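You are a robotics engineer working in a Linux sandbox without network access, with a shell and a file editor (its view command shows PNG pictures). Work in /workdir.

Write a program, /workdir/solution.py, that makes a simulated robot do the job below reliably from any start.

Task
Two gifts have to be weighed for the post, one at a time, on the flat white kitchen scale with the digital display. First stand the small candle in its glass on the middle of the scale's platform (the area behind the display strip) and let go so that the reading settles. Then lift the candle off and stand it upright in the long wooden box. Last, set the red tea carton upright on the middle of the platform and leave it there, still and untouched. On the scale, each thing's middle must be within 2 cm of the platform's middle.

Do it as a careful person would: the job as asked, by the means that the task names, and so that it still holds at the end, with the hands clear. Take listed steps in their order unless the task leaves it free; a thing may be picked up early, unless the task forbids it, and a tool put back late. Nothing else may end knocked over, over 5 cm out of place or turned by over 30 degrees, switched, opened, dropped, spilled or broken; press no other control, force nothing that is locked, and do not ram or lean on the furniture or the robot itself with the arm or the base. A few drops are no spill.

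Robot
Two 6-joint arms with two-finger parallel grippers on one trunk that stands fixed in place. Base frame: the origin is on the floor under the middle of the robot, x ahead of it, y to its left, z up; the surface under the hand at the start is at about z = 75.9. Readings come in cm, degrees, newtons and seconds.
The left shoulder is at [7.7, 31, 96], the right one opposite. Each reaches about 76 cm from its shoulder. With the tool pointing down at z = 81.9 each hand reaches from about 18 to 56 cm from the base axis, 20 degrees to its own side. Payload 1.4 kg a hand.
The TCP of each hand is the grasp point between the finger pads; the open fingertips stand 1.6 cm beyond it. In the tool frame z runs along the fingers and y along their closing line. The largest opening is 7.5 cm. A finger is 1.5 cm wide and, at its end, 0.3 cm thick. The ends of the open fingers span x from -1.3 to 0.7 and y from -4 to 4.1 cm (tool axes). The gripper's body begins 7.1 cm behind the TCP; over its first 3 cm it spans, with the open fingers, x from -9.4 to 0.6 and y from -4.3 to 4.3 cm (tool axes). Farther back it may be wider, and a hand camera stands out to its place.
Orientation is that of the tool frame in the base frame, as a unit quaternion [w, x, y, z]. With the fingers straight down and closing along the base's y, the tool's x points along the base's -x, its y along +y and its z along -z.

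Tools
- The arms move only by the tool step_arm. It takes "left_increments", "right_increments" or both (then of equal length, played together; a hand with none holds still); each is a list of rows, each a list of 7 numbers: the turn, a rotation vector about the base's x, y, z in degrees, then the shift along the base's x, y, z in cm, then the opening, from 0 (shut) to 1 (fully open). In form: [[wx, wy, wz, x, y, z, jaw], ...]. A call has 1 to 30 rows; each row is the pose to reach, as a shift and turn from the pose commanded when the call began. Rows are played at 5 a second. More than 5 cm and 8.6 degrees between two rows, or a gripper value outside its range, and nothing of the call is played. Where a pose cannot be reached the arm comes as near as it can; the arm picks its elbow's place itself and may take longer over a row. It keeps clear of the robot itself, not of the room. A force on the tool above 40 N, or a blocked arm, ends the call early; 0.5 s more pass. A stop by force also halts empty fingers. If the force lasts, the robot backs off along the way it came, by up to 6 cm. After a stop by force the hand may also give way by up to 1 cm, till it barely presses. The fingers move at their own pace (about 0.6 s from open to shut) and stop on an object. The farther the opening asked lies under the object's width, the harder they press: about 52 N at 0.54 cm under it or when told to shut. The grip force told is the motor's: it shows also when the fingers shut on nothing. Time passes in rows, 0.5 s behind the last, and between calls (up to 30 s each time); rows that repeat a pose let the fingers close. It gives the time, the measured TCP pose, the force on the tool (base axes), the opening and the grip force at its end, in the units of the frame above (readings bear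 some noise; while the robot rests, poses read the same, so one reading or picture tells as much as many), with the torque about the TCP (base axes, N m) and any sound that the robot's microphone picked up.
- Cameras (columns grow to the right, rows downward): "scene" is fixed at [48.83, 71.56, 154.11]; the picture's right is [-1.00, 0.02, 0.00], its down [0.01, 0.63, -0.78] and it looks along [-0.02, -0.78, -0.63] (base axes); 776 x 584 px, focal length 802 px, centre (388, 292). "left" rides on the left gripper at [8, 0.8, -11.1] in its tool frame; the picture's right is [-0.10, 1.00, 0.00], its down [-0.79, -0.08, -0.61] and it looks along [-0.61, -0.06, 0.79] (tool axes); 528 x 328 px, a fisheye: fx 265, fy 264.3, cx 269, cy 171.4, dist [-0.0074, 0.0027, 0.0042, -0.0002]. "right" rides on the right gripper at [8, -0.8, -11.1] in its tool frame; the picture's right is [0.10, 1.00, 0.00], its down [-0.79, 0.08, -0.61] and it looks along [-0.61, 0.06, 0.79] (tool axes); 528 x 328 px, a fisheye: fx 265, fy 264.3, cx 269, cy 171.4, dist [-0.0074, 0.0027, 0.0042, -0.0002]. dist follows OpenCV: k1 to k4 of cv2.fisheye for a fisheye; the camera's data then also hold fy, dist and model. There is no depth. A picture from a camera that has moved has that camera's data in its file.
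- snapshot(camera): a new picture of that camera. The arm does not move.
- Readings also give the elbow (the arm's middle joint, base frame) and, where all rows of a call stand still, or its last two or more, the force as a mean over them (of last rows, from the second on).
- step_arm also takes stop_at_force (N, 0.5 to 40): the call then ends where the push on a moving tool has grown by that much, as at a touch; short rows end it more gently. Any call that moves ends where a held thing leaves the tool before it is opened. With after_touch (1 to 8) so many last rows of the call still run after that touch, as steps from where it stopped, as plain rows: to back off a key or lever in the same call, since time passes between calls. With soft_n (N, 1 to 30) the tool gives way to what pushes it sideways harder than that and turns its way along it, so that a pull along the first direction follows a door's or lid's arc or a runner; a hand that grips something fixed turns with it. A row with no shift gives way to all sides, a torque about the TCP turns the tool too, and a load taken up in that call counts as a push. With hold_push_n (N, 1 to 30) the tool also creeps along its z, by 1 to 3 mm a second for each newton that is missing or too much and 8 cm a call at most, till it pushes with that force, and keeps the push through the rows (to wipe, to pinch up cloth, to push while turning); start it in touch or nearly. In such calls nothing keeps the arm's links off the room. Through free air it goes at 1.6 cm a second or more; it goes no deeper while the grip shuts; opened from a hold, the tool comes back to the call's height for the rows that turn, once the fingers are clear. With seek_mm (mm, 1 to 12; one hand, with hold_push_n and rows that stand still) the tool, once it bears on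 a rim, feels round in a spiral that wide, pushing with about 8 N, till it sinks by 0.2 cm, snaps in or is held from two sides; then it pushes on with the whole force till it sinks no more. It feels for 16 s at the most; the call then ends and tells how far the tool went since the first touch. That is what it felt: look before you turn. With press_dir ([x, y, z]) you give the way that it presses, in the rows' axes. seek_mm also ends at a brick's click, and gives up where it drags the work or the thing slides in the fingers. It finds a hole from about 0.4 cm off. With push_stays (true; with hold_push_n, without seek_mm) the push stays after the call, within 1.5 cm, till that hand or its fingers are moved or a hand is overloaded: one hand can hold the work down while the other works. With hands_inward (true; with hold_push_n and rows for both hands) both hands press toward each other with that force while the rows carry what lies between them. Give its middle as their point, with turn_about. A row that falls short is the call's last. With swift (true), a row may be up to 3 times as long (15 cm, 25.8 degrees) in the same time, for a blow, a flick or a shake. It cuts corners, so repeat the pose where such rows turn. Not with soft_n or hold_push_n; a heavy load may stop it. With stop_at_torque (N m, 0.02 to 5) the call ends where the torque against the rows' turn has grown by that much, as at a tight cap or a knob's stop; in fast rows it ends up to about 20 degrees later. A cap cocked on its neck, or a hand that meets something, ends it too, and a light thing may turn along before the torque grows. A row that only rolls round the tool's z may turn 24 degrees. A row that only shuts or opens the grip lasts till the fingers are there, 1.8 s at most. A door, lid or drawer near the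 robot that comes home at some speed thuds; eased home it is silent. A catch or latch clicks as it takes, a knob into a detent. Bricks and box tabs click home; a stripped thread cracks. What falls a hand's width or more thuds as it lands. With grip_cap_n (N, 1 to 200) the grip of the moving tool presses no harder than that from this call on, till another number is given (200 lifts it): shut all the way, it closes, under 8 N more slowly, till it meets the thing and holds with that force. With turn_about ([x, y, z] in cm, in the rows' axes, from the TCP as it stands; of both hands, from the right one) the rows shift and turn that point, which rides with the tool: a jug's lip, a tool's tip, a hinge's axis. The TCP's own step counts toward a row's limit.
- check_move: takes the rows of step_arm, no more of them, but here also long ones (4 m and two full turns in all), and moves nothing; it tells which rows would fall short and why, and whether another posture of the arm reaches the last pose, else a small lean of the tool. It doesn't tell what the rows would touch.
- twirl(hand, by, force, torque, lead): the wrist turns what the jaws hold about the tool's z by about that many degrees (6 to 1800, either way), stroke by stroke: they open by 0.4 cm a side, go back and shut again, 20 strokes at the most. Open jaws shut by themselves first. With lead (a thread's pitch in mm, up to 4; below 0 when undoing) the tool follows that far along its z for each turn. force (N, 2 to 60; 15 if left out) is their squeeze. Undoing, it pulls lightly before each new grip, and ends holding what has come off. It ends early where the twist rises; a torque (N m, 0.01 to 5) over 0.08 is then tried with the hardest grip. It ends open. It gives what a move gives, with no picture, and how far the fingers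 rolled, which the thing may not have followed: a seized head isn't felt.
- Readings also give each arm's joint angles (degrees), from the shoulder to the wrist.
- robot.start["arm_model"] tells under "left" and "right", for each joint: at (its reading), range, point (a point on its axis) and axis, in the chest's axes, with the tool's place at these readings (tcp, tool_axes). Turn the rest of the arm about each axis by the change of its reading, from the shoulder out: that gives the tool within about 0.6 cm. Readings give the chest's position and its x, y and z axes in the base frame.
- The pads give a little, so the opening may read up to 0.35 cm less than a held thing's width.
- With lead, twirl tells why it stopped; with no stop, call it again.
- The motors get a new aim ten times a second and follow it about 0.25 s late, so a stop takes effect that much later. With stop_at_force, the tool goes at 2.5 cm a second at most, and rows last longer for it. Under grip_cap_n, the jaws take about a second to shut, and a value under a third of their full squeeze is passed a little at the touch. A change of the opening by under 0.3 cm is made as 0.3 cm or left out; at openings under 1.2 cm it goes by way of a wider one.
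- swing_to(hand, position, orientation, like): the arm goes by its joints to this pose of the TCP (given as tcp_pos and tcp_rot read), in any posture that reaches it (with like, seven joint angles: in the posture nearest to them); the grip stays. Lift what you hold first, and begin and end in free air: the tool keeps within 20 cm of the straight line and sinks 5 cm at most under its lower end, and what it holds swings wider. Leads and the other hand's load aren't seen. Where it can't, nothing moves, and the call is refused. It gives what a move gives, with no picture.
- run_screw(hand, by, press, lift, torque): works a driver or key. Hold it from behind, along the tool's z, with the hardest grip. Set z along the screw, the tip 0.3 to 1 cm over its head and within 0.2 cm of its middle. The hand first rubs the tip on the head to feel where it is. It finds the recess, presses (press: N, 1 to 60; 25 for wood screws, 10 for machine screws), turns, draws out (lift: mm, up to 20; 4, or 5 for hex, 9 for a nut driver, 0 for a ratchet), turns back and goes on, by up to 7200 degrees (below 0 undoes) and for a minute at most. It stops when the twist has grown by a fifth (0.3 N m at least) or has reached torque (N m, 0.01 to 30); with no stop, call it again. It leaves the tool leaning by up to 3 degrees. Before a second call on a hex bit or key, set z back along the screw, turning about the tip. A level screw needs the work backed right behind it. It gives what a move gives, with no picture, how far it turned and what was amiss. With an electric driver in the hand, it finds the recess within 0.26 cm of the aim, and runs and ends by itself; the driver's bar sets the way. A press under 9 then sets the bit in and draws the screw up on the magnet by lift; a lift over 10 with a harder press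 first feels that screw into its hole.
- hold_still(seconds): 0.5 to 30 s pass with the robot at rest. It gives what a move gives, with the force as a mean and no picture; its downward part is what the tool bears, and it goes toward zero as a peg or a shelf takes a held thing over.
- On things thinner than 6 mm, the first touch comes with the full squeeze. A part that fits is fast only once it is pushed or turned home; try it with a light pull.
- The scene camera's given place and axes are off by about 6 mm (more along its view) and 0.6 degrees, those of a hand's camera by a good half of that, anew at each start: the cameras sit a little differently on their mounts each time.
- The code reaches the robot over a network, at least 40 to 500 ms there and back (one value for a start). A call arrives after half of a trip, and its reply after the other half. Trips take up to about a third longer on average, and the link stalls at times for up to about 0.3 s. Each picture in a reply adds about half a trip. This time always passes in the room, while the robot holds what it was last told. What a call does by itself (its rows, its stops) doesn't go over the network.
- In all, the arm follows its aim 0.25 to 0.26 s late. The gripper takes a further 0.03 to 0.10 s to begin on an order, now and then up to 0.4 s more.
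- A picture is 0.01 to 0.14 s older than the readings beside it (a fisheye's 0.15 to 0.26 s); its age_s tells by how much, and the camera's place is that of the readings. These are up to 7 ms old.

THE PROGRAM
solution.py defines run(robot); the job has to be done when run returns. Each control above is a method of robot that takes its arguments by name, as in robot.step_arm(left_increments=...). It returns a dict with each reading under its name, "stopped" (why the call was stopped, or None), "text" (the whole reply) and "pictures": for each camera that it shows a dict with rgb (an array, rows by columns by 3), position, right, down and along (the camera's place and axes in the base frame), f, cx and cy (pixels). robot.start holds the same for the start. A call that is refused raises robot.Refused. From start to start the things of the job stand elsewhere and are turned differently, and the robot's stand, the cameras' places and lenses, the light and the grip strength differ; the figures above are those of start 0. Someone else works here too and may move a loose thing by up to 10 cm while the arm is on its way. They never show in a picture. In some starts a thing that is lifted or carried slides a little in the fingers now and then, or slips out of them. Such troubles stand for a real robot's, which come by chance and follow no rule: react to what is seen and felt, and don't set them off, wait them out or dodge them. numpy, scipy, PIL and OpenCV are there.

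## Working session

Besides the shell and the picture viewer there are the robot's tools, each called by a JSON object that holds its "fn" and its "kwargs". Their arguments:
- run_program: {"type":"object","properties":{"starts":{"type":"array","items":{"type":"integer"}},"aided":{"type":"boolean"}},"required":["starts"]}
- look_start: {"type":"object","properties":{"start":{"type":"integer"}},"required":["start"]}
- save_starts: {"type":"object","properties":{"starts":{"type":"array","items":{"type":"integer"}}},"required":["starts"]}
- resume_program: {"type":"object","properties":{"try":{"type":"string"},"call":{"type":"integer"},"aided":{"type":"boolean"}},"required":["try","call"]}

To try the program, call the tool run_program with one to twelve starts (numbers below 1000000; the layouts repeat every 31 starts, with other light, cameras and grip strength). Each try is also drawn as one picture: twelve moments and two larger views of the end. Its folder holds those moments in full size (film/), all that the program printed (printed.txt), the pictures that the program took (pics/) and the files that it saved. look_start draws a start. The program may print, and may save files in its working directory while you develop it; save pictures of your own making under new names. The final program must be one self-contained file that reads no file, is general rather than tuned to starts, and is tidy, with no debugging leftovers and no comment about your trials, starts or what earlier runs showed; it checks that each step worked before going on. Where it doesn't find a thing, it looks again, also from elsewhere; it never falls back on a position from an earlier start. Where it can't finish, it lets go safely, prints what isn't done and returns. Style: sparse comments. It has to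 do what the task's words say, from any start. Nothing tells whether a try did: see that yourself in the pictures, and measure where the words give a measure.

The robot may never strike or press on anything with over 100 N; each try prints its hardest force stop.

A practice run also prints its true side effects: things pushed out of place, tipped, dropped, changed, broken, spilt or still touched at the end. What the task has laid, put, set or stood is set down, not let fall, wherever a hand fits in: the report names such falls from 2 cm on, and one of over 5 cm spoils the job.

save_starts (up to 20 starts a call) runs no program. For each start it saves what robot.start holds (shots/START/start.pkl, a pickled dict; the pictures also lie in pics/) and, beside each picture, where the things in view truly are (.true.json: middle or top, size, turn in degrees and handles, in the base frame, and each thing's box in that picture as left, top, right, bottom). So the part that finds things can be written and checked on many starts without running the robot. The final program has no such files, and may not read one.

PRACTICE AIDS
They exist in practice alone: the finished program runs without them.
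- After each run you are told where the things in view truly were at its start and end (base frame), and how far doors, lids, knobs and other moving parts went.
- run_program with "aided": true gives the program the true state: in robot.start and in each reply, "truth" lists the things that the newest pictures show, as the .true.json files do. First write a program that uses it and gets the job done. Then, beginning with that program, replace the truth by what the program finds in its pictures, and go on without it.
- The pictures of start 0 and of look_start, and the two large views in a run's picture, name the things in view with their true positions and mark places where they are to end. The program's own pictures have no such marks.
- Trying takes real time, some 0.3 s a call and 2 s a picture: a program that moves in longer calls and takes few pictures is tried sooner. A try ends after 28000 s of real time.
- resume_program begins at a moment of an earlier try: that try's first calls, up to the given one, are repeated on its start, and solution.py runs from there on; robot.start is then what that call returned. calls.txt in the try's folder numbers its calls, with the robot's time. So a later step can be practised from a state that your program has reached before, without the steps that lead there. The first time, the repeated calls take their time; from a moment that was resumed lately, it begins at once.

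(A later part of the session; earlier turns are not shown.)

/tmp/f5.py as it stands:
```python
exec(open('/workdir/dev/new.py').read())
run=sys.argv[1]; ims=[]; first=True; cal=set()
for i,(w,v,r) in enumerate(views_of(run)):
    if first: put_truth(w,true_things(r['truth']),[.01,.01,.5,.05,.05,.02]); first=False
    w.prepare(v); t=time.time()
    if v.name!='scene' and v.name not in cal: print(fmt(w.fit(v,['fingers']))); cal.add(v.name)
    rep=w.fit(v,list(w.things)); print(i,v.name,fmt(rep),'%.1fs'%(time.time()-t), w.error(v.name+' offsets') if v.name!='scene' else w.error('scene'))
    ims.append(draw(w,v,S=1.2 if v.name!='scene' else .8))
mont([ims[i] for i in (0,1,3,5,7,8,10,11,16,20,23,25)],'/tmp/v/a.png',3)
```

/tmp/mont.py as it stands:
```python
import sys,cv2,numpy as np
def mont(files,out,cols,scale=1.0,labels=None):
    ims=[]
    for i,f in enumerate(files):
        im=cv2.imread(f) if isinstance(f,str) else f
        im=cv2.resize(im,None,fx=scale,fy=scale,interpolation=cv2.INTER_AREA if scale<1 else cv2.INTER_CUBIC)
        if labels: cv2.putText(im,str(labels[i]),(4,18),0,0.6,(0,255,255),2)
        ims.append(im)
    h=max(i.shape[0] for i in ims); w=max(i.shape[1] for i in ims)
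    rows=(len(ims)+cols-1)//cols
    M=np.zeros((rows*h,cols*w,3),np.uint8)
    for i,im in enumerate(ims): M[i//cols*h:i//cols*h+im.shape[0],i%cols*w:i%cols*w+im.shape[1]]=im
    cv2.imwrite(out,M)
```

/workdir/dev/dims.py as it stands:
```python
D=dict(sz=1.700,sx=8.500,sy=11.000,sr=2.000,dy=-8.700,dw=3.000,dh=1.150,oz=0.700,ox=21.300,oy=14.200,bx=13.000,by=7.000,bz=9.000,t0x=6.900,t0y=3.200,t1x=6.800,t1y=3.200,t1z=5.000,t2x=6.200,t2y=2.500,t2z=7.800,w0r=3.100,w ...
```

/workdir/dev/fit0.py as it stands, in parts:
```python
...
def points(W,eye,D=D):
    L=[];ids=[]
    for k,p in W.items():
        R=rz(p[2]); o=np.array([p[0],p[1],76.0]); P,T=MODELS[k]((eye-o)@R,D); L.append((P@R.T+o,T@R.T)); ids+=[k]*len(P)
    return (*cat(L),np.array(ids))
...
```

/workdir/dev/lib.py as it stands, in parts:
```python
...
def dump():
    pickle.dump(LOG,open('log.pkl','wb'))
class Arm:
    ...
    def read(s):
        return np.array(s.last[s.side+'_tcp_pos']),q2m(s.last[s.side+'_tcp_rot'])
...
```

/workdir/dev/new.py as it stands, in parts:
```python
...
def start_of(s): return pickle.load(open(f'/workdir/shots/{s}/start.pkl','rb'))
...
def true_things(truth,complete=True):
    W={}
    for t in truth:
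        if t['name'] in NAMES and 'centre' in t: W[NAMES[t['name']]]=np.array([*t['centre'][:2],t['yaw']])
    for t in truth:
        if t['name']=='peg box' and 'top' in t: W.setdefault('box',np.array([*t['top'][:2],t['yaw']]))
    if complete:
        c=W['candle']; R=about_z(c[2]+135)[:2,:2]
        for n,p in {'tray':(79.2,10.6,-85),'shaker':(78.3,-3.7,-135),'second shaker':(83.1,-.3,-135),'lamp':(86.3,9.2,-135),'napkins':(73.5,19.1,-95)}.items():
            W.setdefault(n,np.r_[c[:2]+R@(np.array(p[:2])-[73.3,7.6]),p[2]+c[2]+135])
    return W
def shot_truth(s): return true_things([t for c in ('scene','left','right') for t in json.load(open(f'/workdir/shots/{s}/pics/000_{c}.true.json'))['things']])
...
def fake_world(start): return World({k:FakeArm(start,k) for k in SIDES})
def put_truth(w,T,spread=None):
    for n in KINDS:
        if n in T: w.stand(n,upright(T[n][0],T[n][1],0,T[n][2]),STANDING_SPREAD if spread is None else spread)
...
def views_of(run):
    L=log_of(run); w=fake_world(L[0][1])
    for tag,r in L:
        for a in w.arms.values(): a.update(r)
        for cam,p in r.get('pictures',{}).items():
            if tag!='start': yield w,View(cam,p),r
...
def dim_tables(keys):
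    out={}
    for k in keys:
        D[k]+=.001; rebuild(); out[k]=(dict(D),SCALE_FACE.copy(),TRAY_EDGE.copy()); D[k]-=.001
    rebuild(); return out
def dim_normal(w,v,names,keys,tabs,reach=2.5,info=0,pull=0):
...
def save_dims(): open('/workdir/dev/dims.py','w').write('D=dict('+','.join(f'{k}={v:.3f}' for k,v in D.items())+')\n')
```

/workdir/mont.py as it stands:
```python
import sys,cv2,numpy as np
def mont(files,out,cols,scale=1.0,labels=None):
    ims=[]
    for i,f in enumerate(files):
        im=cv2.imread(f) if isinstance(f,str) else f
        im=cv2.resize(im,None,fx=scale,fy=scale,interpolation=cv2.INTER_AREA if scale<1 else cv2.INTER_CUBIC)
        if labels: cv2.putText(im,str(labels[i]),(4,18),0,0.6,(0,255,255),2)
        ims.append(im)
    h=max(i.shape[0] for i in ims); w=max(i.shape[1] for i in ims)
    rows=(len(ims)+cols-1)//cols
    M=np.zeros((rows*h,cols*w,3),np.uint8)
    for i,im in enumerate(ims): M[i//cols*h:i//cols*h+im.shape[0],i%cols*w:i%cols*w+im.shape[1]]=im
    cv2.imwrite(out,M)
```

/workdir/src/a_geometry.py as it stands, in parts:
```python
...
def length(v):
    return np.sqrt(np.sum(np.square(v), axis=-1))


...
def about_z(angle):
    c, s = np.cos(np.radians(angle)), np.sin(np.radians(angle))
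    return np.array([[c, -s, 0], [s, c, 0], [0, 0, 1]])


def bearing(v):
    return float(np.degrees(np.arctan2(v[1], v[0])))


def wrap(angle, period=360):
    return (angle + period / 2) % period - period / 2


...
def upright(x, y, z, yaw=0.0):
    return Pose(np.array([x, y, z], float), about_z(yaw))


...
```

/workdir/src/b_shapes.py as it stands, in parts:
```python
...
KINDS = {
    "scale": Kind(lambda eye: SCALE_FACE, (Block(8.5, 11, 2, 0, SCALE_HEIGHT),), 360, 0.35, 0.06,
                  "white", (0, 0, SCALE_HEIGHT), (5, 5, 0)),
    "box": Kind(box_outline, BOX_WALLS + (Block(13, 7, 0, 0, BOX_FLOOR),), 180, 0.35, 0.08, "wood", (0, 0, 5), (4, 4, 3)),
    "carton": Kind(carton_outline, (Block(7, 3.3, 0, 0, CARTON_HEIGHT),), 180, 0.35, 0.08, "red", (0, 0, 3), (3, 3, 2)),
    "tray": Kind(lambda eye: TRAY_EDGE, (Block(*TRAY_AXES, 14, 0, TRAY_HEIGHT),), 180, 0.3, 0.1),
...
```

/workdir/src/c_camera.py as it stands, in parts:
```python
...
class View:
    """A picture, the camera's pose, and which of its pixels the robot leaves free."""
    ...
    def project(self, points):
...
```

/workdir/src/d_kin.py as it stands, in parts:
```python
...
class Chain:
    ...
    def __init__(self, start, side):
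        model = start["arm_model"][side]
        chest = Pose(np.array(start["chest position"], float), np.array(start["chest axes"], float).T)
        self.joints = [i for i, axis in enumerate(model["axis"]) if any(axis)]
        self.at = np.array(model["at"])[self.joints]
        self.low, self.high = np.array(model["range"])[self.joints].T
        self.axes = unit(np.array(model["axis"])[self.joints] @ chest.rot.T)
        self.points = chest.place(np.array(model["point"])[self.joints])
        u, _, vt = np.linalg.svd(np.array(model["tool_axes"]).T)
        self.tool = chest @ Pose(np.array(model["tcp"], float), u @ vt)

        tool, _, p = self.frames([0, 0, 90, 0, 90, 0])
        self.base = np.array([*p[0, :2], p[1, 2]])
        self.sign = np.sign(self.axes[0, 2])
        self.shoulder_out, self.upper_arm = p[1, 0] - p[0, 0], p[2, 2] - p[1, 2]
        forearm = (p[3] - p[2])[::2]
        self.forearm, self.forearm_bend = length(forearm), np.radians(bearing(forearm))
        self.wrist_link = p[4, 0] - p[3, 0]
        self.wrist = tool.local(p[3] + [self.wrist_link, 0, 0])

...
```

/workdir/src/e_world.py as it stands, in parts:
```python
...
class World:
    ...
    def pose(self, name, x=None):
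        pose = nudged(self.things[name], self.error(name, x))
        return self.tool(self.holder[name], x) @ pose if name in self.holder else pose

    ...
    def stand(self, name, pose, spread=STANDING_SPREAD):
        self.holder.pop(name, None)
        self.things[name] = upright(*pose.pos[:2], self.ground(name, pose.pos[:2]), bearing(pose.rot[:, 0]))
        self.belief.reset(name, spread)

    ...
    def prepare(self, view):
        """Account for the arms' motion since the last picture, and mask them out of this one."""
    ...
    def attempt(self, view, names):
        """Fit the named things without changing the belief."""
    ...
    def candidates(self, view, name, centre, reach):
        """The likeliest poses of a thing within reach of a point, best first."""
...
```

View /tmp/v/a.png

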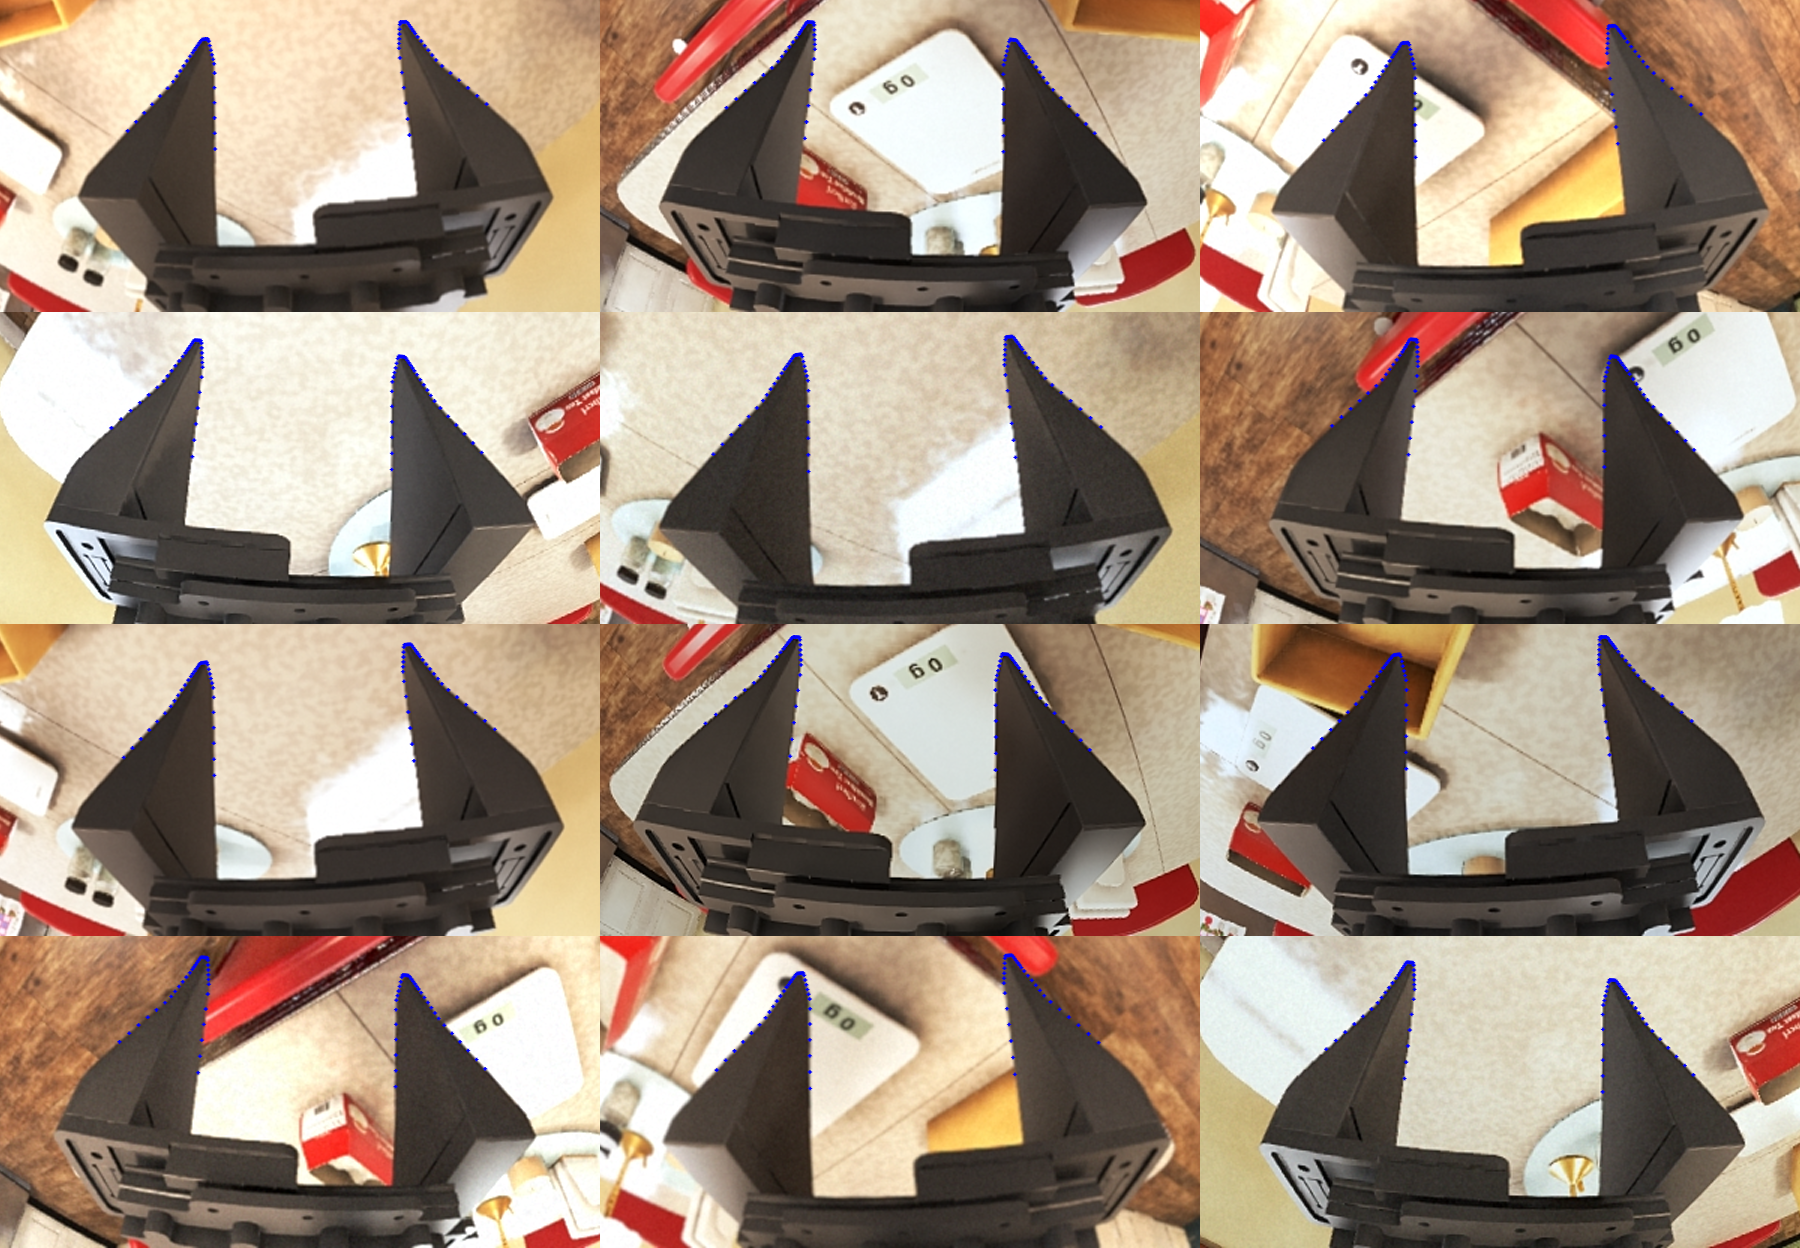

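```bash
cd /workdir && python3 - <<'E'
p='/workdir/dev/new.py'; s=open(p).read()
s=s.replace("    if complete:\n","""        if t['name']=='kitchen scale pan': W.setdefault('scale',np.array([*(np.array(t['top'])-about_z(t['yaw'])@[0,1.8,0])[:2],t['yaw']]))
    if complete:
""")
open(p,'w').write(s)
exec(open('/workdir/dev/new.py').read())
for w,v,r in views_of('004_start0'):
    print([t['name'] for t in r['truth']]); break
E
sed -i 's/(0,1,3,5,7,8,10,11,16,20,23,25)/(0,1,3,5,6,8,10,11,14,16,18,19)/' /tmp/f5.py; python3 /tmp/f5.py 004_start0 | cut -c1-200 | head -8
```

```text
['jar candle', 'kitchen scale pan', 'peg box', 'tea box']
0 scene scale:0.82/1.0 box:0.70/1.0 carton:0.72/1.0 tray:0.76/0.5 candle:0.73/0.5 shaker:0.85/1.0 second:0.77/0.8 lamp:0.38/0.8 napkin:0.54/1.0 0.5s [ 0.58  0.3  -0.03  0.27  0.39  0.9 ]
finger:0.77/1.0
1 left scale:0.66/1.0 carton:0.79/0.8 tray:0.62/0.5 candle:0.67/1.0 lamp:0.62/0.6 napkin:0.55/0.9 0.4s [-0.48  2.35 -2.13  2.92  1.68  0.84]
2 left scale:0.57/1.0 carton:0.76/0.8 tray:0.73/0.4 candle:0.67/1.0 second:0.88/0.8 lamp:0.57/0.6 napkin:0.66/1.0 0.3s [-0.35  2.58 -2.52  3.34  1.78  0.94]
3 left scale:0.59/0.8 carton:0.75/0.9 tray:0.73/0.4 candle:0.66/1.0 shaker:0.88/0.8 second:0.88/0.9 lamp:0.61/0.8 napkin:0.69/0.6 0.4s [-0.38  2.51 -2.58  3.48  1.71  0.9 ]
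4 left scale:0.67/0.7 carton:0.71/0.9 tray:0.58/0.7 candle:0.64/1.0 shaker:0.80/1.0 second:0.88/0.8 lamp:0.61/0.2 napkin:0.67/1.0 0.3s [-0.3   2.47 -2.54  3.5   1.89  0.96]
5 left scale:0.70/0.8 carton:0.77/0.8 tray:0.76/0.3 candle:0.70/0.6 shaker:0.89/1.0 second:0.89/1.0 lamp:0.77/0.2 0.3s [-0.26  2.38 -2.5   3.59  1.97  1.04]
6 left scale:0.56/0.8 carton:0.76/1.0 tray:0.74/0.4 candle:0.69/1.0 shaker:0.86/1.0 second:0.86/1.0 lamp:0.56/0.6 napkin:0.65/0.9 0.5s [-0.32  2.31 -2.21  3.48  1.87  0.94]
```

View /tmp/v/a.png

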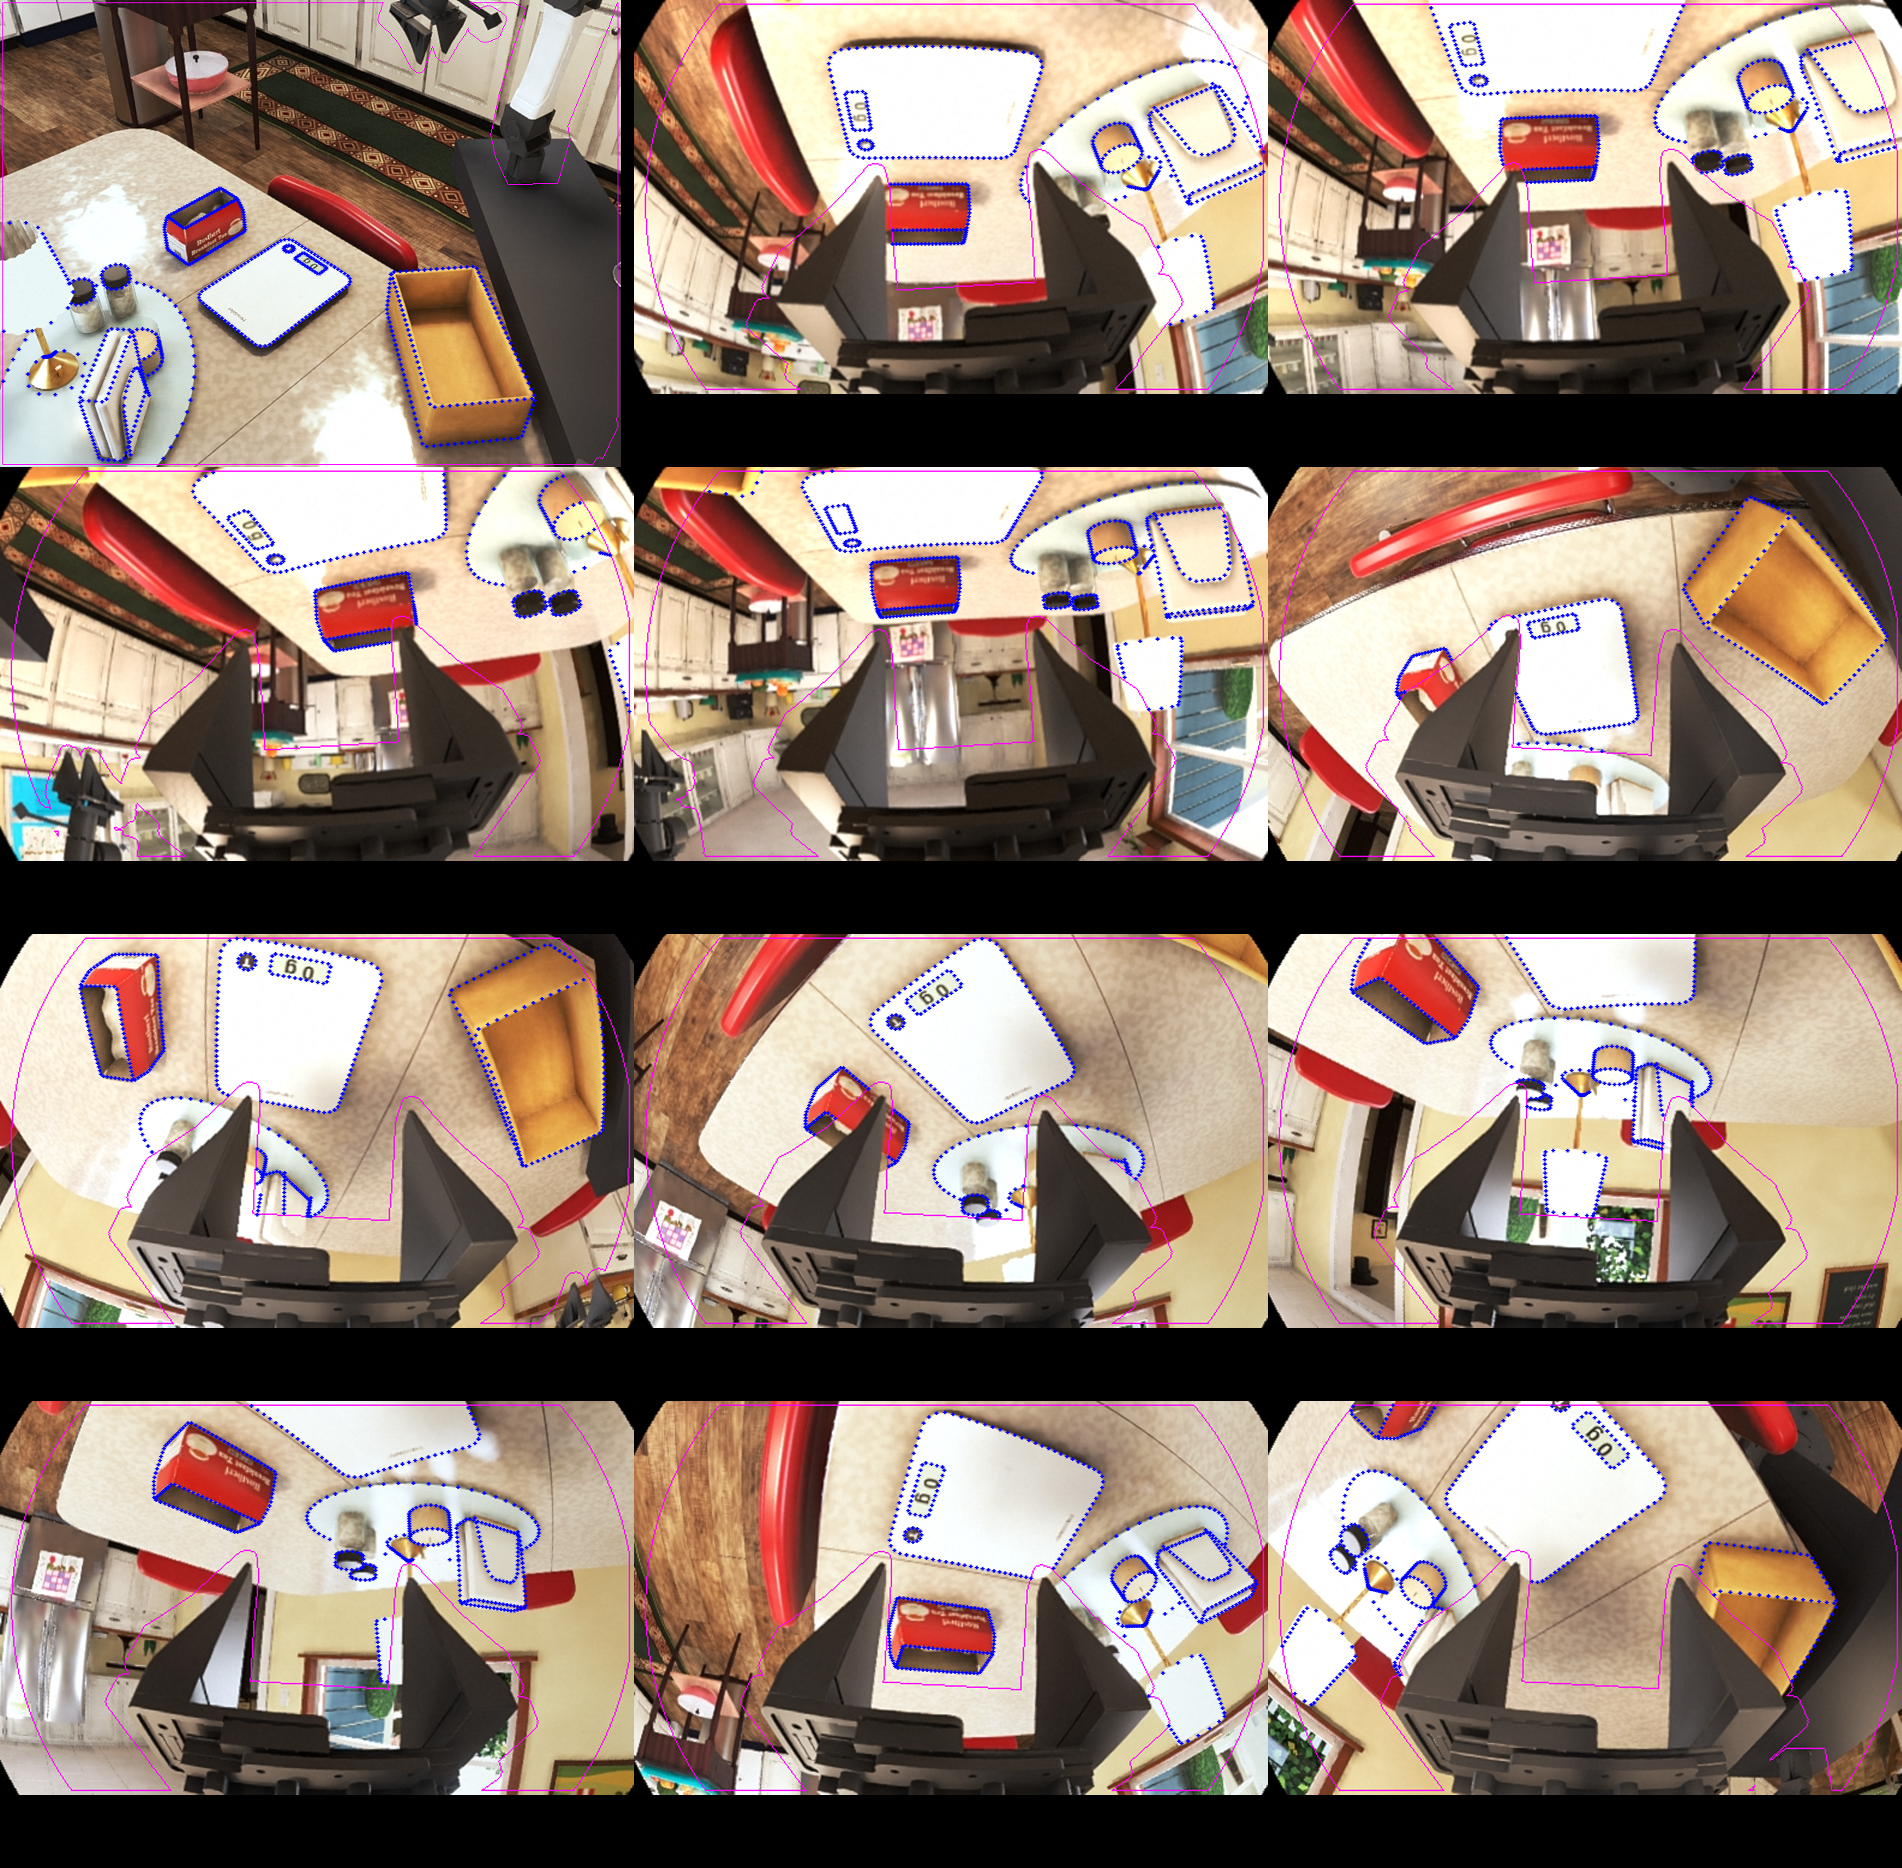

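```bash
cd /workdir && cat > /tmp/f6.py <<'E'
exec(open('/workdir/dev/new.py').read())
keys=[k for k in D if k[0] not in 'fg']
def process(w,v,cal):
    global H,g
    w.prepare(v)
    if v.name!='scene' and v.name not in cal: w.fit(v,['fingers']); cal.add(v.name)
    rep=w.fit(v,list(w.things)); names=[n for n in rep if rep[n][0]>=KINDS[n].least_fit]
    for n in rep:
        if rep[n][1]>.4: F.setdefault(n,[]).append(rep[n][0])
    if names: h,b=dim_normal(w,v,names,keys,tabs); H+=h; g+=b
SP=[.01,.01,.3,.04,.04,.02]
for it in range(3):
    tabs=dim_tables(keys); H=np.eye(len(keys))*100; g=0; F={}
    for run in ('004_start0','004_start1','004_start4','005_start0','005_start1'):
        cal=set()
        for i,(w,v,r) in enumerate(views_of(run)):
            if i==0: put_truth(w,true_things(r['truth']),SP)
            if run[2]=='5' and i>5: break
            process(w,v,cal)
    for s in range(31):
        st=start_of(s); w=fake_world(st); put_truth(w,shot_truth(s),SP); cal=set()
        for c in ('scene','left','right'): process(w,View(c,st['pictures'][c]),cal)
    d=np.linalg.solve(H,g)
    for k,e in zip(keys,d): D[k]+=e
    print({n:np.percentile(f,[2,10,50]).round(2).tolist() for n,f in F.items()}); print(' '.join(f'{k}={D[k]:.2f}' for k in keys),flush=True)
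save_dims()
E
time python3 /tmp/f6.py
```

```text
{'scale': [0.49, 0.56, 0.76], 'box': [0.56, 0.65, 0.69], 'carton': [0.55, 0.63, 0.73], 'tray': [0.41, 0.51, 0.69], 'candle': [0.5, 0.59, 0.68], 'shaker': [0.4, 0.46, 0.8], 'second shaker': [0.25, 0.49, 0.79], 'lamp': [0.26, 0.31, 0.58], 'napkins': [0.43, 0.47, 0.57]}
sz=1.64 sx=8.51 sy=11.00 sr=2.09 dy=-8.63 dw=2.98 dh=1.15 oz=0.68 ox=21.29 oy=14.23 bx=12.88 by=6.91 bz=9.00 t0x=6.83 t0y=3.15 t1x=6.72 t1y=3.10 t1z=4.71 t2x=6.28 t2y=2.53 t2z=7.88 w0r=3.07 w1r=3.14 w0=0.31 w1=4.17 cr=2.02 c0=6.82 c1=8.40 lr=3.94 l0=0.15 l1=3.21 h0r=6.03 h0=15.33 h1r=4.30 h1=25.94 nx=5.81 ny=1.56 nz=13.44
{'scale': [0.49, 0.55, 0.76], 'box': [0.57, 0.66, 0.7], 'carton': [0.55, 0.66, 0.72], 'tray': [0.41, 0.5, 0.69], 'candle': [0.5, 0.59, 0.68], 'shaker': [0.42, 0.47, 0.81], 'second shaker': [0.35, 0.5, 0.8], 'lamp': [0.37, 0.39, 0.62], 'napkins': [0.44, 0.48, 0.57]}
sz=1.60 sx=8.52 sy=11.05 sr=2.18 dy=-8.62 dw=2.98 dh=1.15 oz=0.65 ox=21.30 oy=14.23 bx=12.85 by=6.87 bz=9.02 t0x=6.81 t0y=3.14 t1x=6.71 t1y=3.04 t1z=4.44 t2x=6.33 t2y=2.53 t2z=7.90 w0r=3.06 w1r=3.16 w0=0.24 w1=4.14 cr=2.00 c0=6.76 c1=8.34 lr=3.77 l0=0.11 l1=3.08 h0r=6.14 h0=15.21 h1r=4.36 h1=25.88 nx=5.75 ny=1.53 nz=13.49
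{'scale': [0.49, 0.55, 0.76], 'box': [0.6, 0.66, 0.71], 'carton': [0.55, 0.68, 0.72], 'tray': [0.41, 0.5, 0.69], 'candle': [0.5, 0.59, 0.68], 'shaker': [0.44, 0.47, 0.8], 'second shaker': [0.37, 0.48, 0.8], 'lamp': [0.37, 0.38, 0.63], 'napkins': [0.42, 0.49, 0.58]}
sz=1.59 sx=8.52 sy=11.06 sr=2.20 dy=-8.62 dw=2.98 dh=1.15 oz=0.63 ox=21.30 oy=14.23 bx=12.83 by=6.86 bz=9.03 t0x=6.80 t0y=3.13 t1x=6.71 t1y=3.04 t1z=4.21 t2x=6.36 t2y=2.53 t2z=7.92 w0r=3.05 w1r=3.16 w0=0.21 w1=4.12 cr=1.99 c0=6.73 c1=8.32 lr=3.69 l0=0.10 l1=3.03 h0r=6.18 h0=15.15 h1r=4.38 h1=25.87 nx=5.72 ny=1.50 nz=13.52
real	3m41.476s
user	7m1.236s
sys	0m2.778s
```

```bash
cd /workdir && sed -i '1i import os; os.environ["OMP_NUM_THREADS"]=os.environ["OPENBLAS_NUM_THREADS"]="1"' dev/new.py && echo 'cv2.setNumThreads(1)' >> dev/new.py && cat > /tmp/f7.py <<'E'
exec(open('/workdir/dev/new.py').read())
part=int(sys.argv[1]); out=[]
for s in range(part,40,2):
    st=start_of(s); T=shot_truth(s); wt=fake_world(st); put_truth(wt,T,[.01,.01,.3,.04,.04,.02]); v=View('scene',st['pictures']['scene']); wt.prepare(v); rep=wt.fit(v,list(wt.things))
    w=fake_world(st); v=View('scene',st['pictures']['scene']); w.prepare(v)
    for n in KINDS:
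        if n=='second shaker': continue
        t=time.time(); C=w.candidates(v,n,np.array([55.,0]),55); t=time.time()-t; rows=[]
        for c in C[:5]:
            w.stand(n,upright(c[1],c[2],0,c[3])); x,cov,f=w.attempt(v,[n]); p=w.pose(n,x)
            d=length(p.pos[:2]-T[n][:2])
            if n=='shaker': d=min(d,length(p.pos[:2]-T['second shaker'][:2]))
            da=abs(wrap(bearing(p.rot[:,0])-T[n][2],KINDS[n].period)) if KINDS[n].period else 0
            rows.append((c[0],*f.get(n,(0,0)),d,da,*p.pos[:2]))
        out.append((s,n,rep.get(n,(0,0)),t,rows))
        if n in rep and rep[n][1]>.3: put_truth(w,{n:T[n]}); w.fit(v,[n])
        else: w.things.pop(n,None)
pickle.dump(out,open(f'/tmp/det{part}.pkl','wb'))
E
(python3 /tmp/f7.py 0 & python3 /tmp/f7.py 1; wait); cat > /tmp/f8.py <<'E'
import pickle,numpy as np
O=sorted(pickle.load(open('/tmp/det0.pkl','rb'))+pickle.load(open('/tmp/det1.pkl','rb')),key=lambda o:o[0])
for n in dict.fromkeys(o[1] for o in O):
    L=[o for o in O if o[1]==n]; print('==',n,'time %.1f'%np.mean([o[3] for o in L]))
    good=[];bad=[];miss=[]
    for s,_,rep,t,rows in L:
        g=[r for r in rows if r[3]<2.5 and r[4]<10]; b=[r for r in rows if not(r[3]<2.5 and r[4]<10)]
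        if g: good.append((s,*max(g)[:3]))
        elif rep[1]>.3: miss.append((s,round(rep[0],2),round(rep[1],2)))
        if b: r=max(b,key=lambda r:r[0]*r[1]); bad.append((s,*r[:5]))
    f=lambda L:' '.join('%d:'%r[0]+'/'.join('%.2f'%x if x<2 else '%.0f'%x for x in r[1:]) for r in L)
    print(' good',len(good),f(sorted(good,key=lambda r:r[1]*r[2])[:7])); print(' bad',f(sorted(bad,key=lambda r:-r[1]*r[2])[:7])); print(' miss',miss)
E
python3 /tmp/f8.py
```

```text
Traceback (most recent call last):
  File "/tmp/f7.py", line 11, in <module>
    d=length(p.pos[:2]-T[n][:2])
                       ~^^^
KeyError: 'box'
Traceback (most recent call last):
  File "/tmp/f7.py", line 11, in <module>
    d=length(p.pos[:2]-T[n][:2])
                       ~^^^
KeyError: 'box'
Traceback (most recent call last):
  File "/tmp/f8.py", line 2, in <module>
    O=sorted(pickle.load(open('/tmp/det0.pkl','rb'))+pickle.load(open('/tmp/det1.pkl','rb')),key=lambda o:o[0])
                         ~~~~^^^^^^^^^^^^^^^^^^^^^^
FileNotFoundError: [Errno 2] No such file or directory: '/tmp/det0.pkl'
```

```bash
cd /workdir && sed -i "s/T=shot_truth(s);/T=shot_truth(s); print(s,'nobox') if 'box' not in T else 0;/; s/        if n=='second shaker': continue/        if n=='second shaker' or n not in T: continue/" /tmp/f7.py; (python3 /tmp/f7.py 0 & python3 /tmp/f7.py 1; wait); python3 /tmp/f8.py
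```

```text
10 nobox
27 nobox
== scale time 1.3
 good 37 7:0.48/0.77/0.36 38:0.46/0.89/0.25 20:0.51/0.89/0.30 31:0.53/0.87/0.34 15:0.54/0.88/0.33 22:0.64/0.78/0.55 37:0.56/0.89/0.34
 bad 39:0.55/0.89/0.35/3/0.03 30:0.62/0.63/1.00/0.57/179 2:0.62/0.63/1.00/1.29/180 17:0.61/0.63/1.00/1.56/180 29:0.61/0.62/1.00/0.58/179 5:0.60/0.63/1.00/0.58/180 6:0.60/0.62/1.00/0.76/180
 miss [(39, 0.89, np.float64(0.34))]
== box time 0.5
 good 37 28:0.38/0.56/0.50 34:0.38/0.69/0.28 23:0.41/0.73/0.31 37:0.50/0.61/0.62 19:0.53/0.60/0.91 3:0.45/0.75/0.28 0:0.46/0.74/0.36
 bad 0:0.46/0.74/0.36/9/88 25:0.54/0.60/1.00/8/0.09 38:0.45/0.64/0.51/9/90 33:0.51/0.54/1.00/5/0.31 23:0.39/0.65/0.35/10/89 34:0.36/0.68/0.27/7/89 31:0.43/0.54/1.00/6/0.62
 miss []
== carton time 0.2
 good 39 15:0.49/0.64/0.62 5:0.58/0.66/1.00 10:0.58/0.66/1.00 1:0.60/0.67/1.00 28:0.60/0.67/1.00 22:0.61/0.69/1.00 37:0.62/0.68/0.94
 bad 17:0.51/0.61/1.00/34/89 23:0.39/0.69/1.00/4/0.51 34:0.37/0.69/1.00/7/1.36 12:0.41/0.47/1.00/25/89 13:0.40/0.48/1.00/6/3 16:0.38/0.46/1.00/33/88 5:0.37/0.47/1.00/5/6
 miss []
== tray time 0.7
 good 40 9:0.39/0.50/0.52 26:0.46/0.50/0.83 1:0.44/0.52/0.67 4:0.46/0.51/0.81 17:0.47/0.51/1.00 6:0.43/0.56/0.55 29:0.44/0.54/0.56
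 bad 23:0.43/0.50/0.81/56/36 30:0.34/0.55/0.42/4/16 33:0.34/0.51/0.44/4/14 7:0.39/0.41/0.81/55/27 6:0.34/0.45/0.53/3/10 15:0.35/0.42/0.73/56/32 39:0.34/0.42/0.80/55/34
 miss []
== candle time 0.1
 good 39 24:0.33/0.40/1.00 26:0.36/0.40/1.00 29:0.37/0.44/1.00 13:0.38/0.43/1.00 0:0.39/0.45/1.00 31:0.40/0.44/1.00 34:0.41/0.44/1.00
 bad 13:0.41/0.73/0.41/31/0.00 18:0.51/0.58/1.00/14/0.00 5:0.49/0.57/1.00/15/0.00 1:0.47/0.56/1.00/14/0.00 10:0.47/0.54/1.00/14/0.00 11:0.32/0.73/0.11/56/0.00 9:0.33/0.69/0.30/69/0.00
 miss []
== shaker time 0.1
 good 34 27:0.74/0.78/1.00 34:0.78/0.79/1.00 13:0.79/0.81/1.00 31:0.81/0.83/1.00 0:0.83/0.85/1.00 6:0.84/0.86/1.00 29:0.85/0.86/1.00
 bad 38:0.55/0.87/0.36/18/0.00 4:0.61/0.73/1.00/23/0.00 23:0.49/0.89/0.27/56/0.00 34:0.53/0.78/0.41/62/0.00 35:0.48/0.79/0.36/38/0.00 15:0.54/0.68/1.00/21/0.00 24:0.47/0.74/0.41/25/0.00
 miss [(26, 0.83, np.float64(0.41))]
== lamp time 0.1
 good 27 13:0.38/0.37/0.79 0:0.39/0.39/0.79 2:0.39/0.40/0.78 37:0.38/0.40/0.78 14:0.40/0.42/1.00 6:0.40/0.44/0.61 38:0.39/0.46/1.00
 bad 31:0.50/0.83/0.13/59/0.00 9:0.55/0.72/0.57/61/0.00 17:0.51/0.69/0.53/60/0.00 8:0.48/0.68/0.53/62/0.00 27:0.52/0.61/0.76/61/0.00 29:0.51/0.58/0.75/60/0.00 2:0.48/0.60/0.61/60/0.00
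 miss [(1, 0.38, np.float64(1.0)), (3, 0.46, np.float64(0.82)), (5, 0.39, np.float64(1.0)), (8, 0.44, np.float64(0.74)), (9, 0.19, np.float64(0.43)), (18, 0.35, np.float64(1.0)), (24, 0.45, np.float64(0.91)), (25, 0.37, np.float64(1.0)), (27, 0.46, np.float64(0.47)), (28, 0.38, np.float64(0.71)), (30, 0.39, np.float64(0.66)), (31, 0.45, np.float64(1.0)), (33, 0.28, np.float64(0.66))]
== napkins time 1.2
 good 16 19:0.39/0.51/1.00 28:0.39/0.54/1.00 1:0.43/0.49/1.00 3:0.41/0.52/1.00 13:0.37/0.59/1.00 2:0.43/0.52/1.00 35:0.42/0.54/1.00
 bad 32:0.70/0.77/0.90/58/50 17:0.67/0.70/0.99/63/51 33:0.67/0.67/0.96/44/45 25:0.59/0.67/0.79/39/64 38:0.56/0.70/0.49/50/24 16:0.56/0.69/1.00/55/51 12:0.55/0.68/1.00/54/51
 miss [(7, 0.56, np.float64(1.0)), (9, 0.38, np.float64(0.67)), (10, 0.54, np.float64(1.0)), (12, 0.66, np.float64(1.0)), (14, 0.53, np.float64(0.52)), (15, 0.57, np.float64(1.0)), (16, 0.59, np.float64(1.0)), (17, 0.56, np.float64(1.0)), (18, 0.52, np.float64(1.0)), (20, 0.52, np.float64(1.0)), (21, 0.57, np.float64(1.0)), (22, 0.54, np.float64(1.0)), (23, 0.52, np.float64(0.66)), (25, 0.46, np.float64(0.48)), (27, 0.45, np.float64(0.74)), (29, 0.57, np.float64(0.47)), (30, 0.63, np.float64(0.72)), (32, 0.62, np.float64(1.0)), (33, 0.61, np.float64(0.51)), (34, 0.57, np.float64(1.0)), (36, 0.56, np.float64(1.0)), (38, 0.54, np.float64(1.0)), (39, 0.61, np.float64(1.0))]
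```

```bash
cd /workdir && cat > /tmp/g1.py <<'E'
exec(open('/workdir/dev/new.py').read())
ims=[]
for s in (0,28,3,4,2,6,13,11,1):
    st=start_of(s); w=fake_world(st); put_truth(w,shot_truth(s),[.01,.01,.3,.04,.04,.02]); v=View('scene',st['pictures']['scene']); w.prepare(v); w.fit(v,list(w.things))
    im=v.rgb[...,::-1].copy()
    def poly(P,c): cv2.polylines(im,[v.project(np.array(P,float)).round().astype(np.int32)],True,c,1,cv2.LINE_AA)
    for z,c in((89,(0,255,0)),(85,(255,255,0))): poly([(14,-37,z),(14,37,z),(-4,37,z),(-4,-37,z)],c)
    print(s,v.pose.pos,st['chest position'],w.arms['left'].chain.points[:2].ravel(),shot_truth(s)['box']); ims.append(im)
mont(ims,'/tmp/v/a.png',3,.85)
E
python3 /tmp/g1.py
```

```text
0 [ 49.    72.04 154.66] [0.01, 0.0, 96.0] [ 6.   30.   91.91  7.74 30.99 96.  ] [26.2  8.8 95. ]
28 [ 20.88  49.9  164.39] [-0.43, -0.46, 96.01] [ 5.93 29.89 91.92  7.94 29.88 96.01] [ 20.4  10.4 156. ]
3 [ 28.89  61.94 160.15] [0.02, 0.01, 96.01] [ 6.01 30.01 91.92  7.7  31.08 96.01] [ 25.    8.8 -88. ]
4 [ 38.92  83.09 135.63] [-0.01, 0.0, 95.99] [ 5.99 30.   91.9   7.87 29.32 95.99] [ 31.2  11.6 -29. ]
2 [ 18.93  54.85 163.88] [-0.0, 0.0, 95.99] [ 6.   30.   91.9   7.72 31.02 95.99] [  31.1    2.1 -140. ]
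6 [ 50.8   66.64 152.57] [0.01, -0.01, 96.0] [ 6.01 29.99 91.91  7.77 30.94 96.  ] [30.5  2.1 47. ]
13 [ 51.44  73.46 149.1 ] [0.02, 0.0, 95.99] [ 6.01 30.   91.9   7.85 29.22 95.99] [ 32.    5.2 134. ]
11 [ 41.95  67.49 140.77] [0.02, 0.0, 96.01] [ 6.02 30.   91.92  7.72 28.95 96.01] [30.4  1.8 47. ]
1 [108.71 -52.3  145.38] [0.01, 0.01, 96.01] [ 6.01 30.01 91.92  7.91 29.38 96.01] [ 67.6  29.  -37. ]
```

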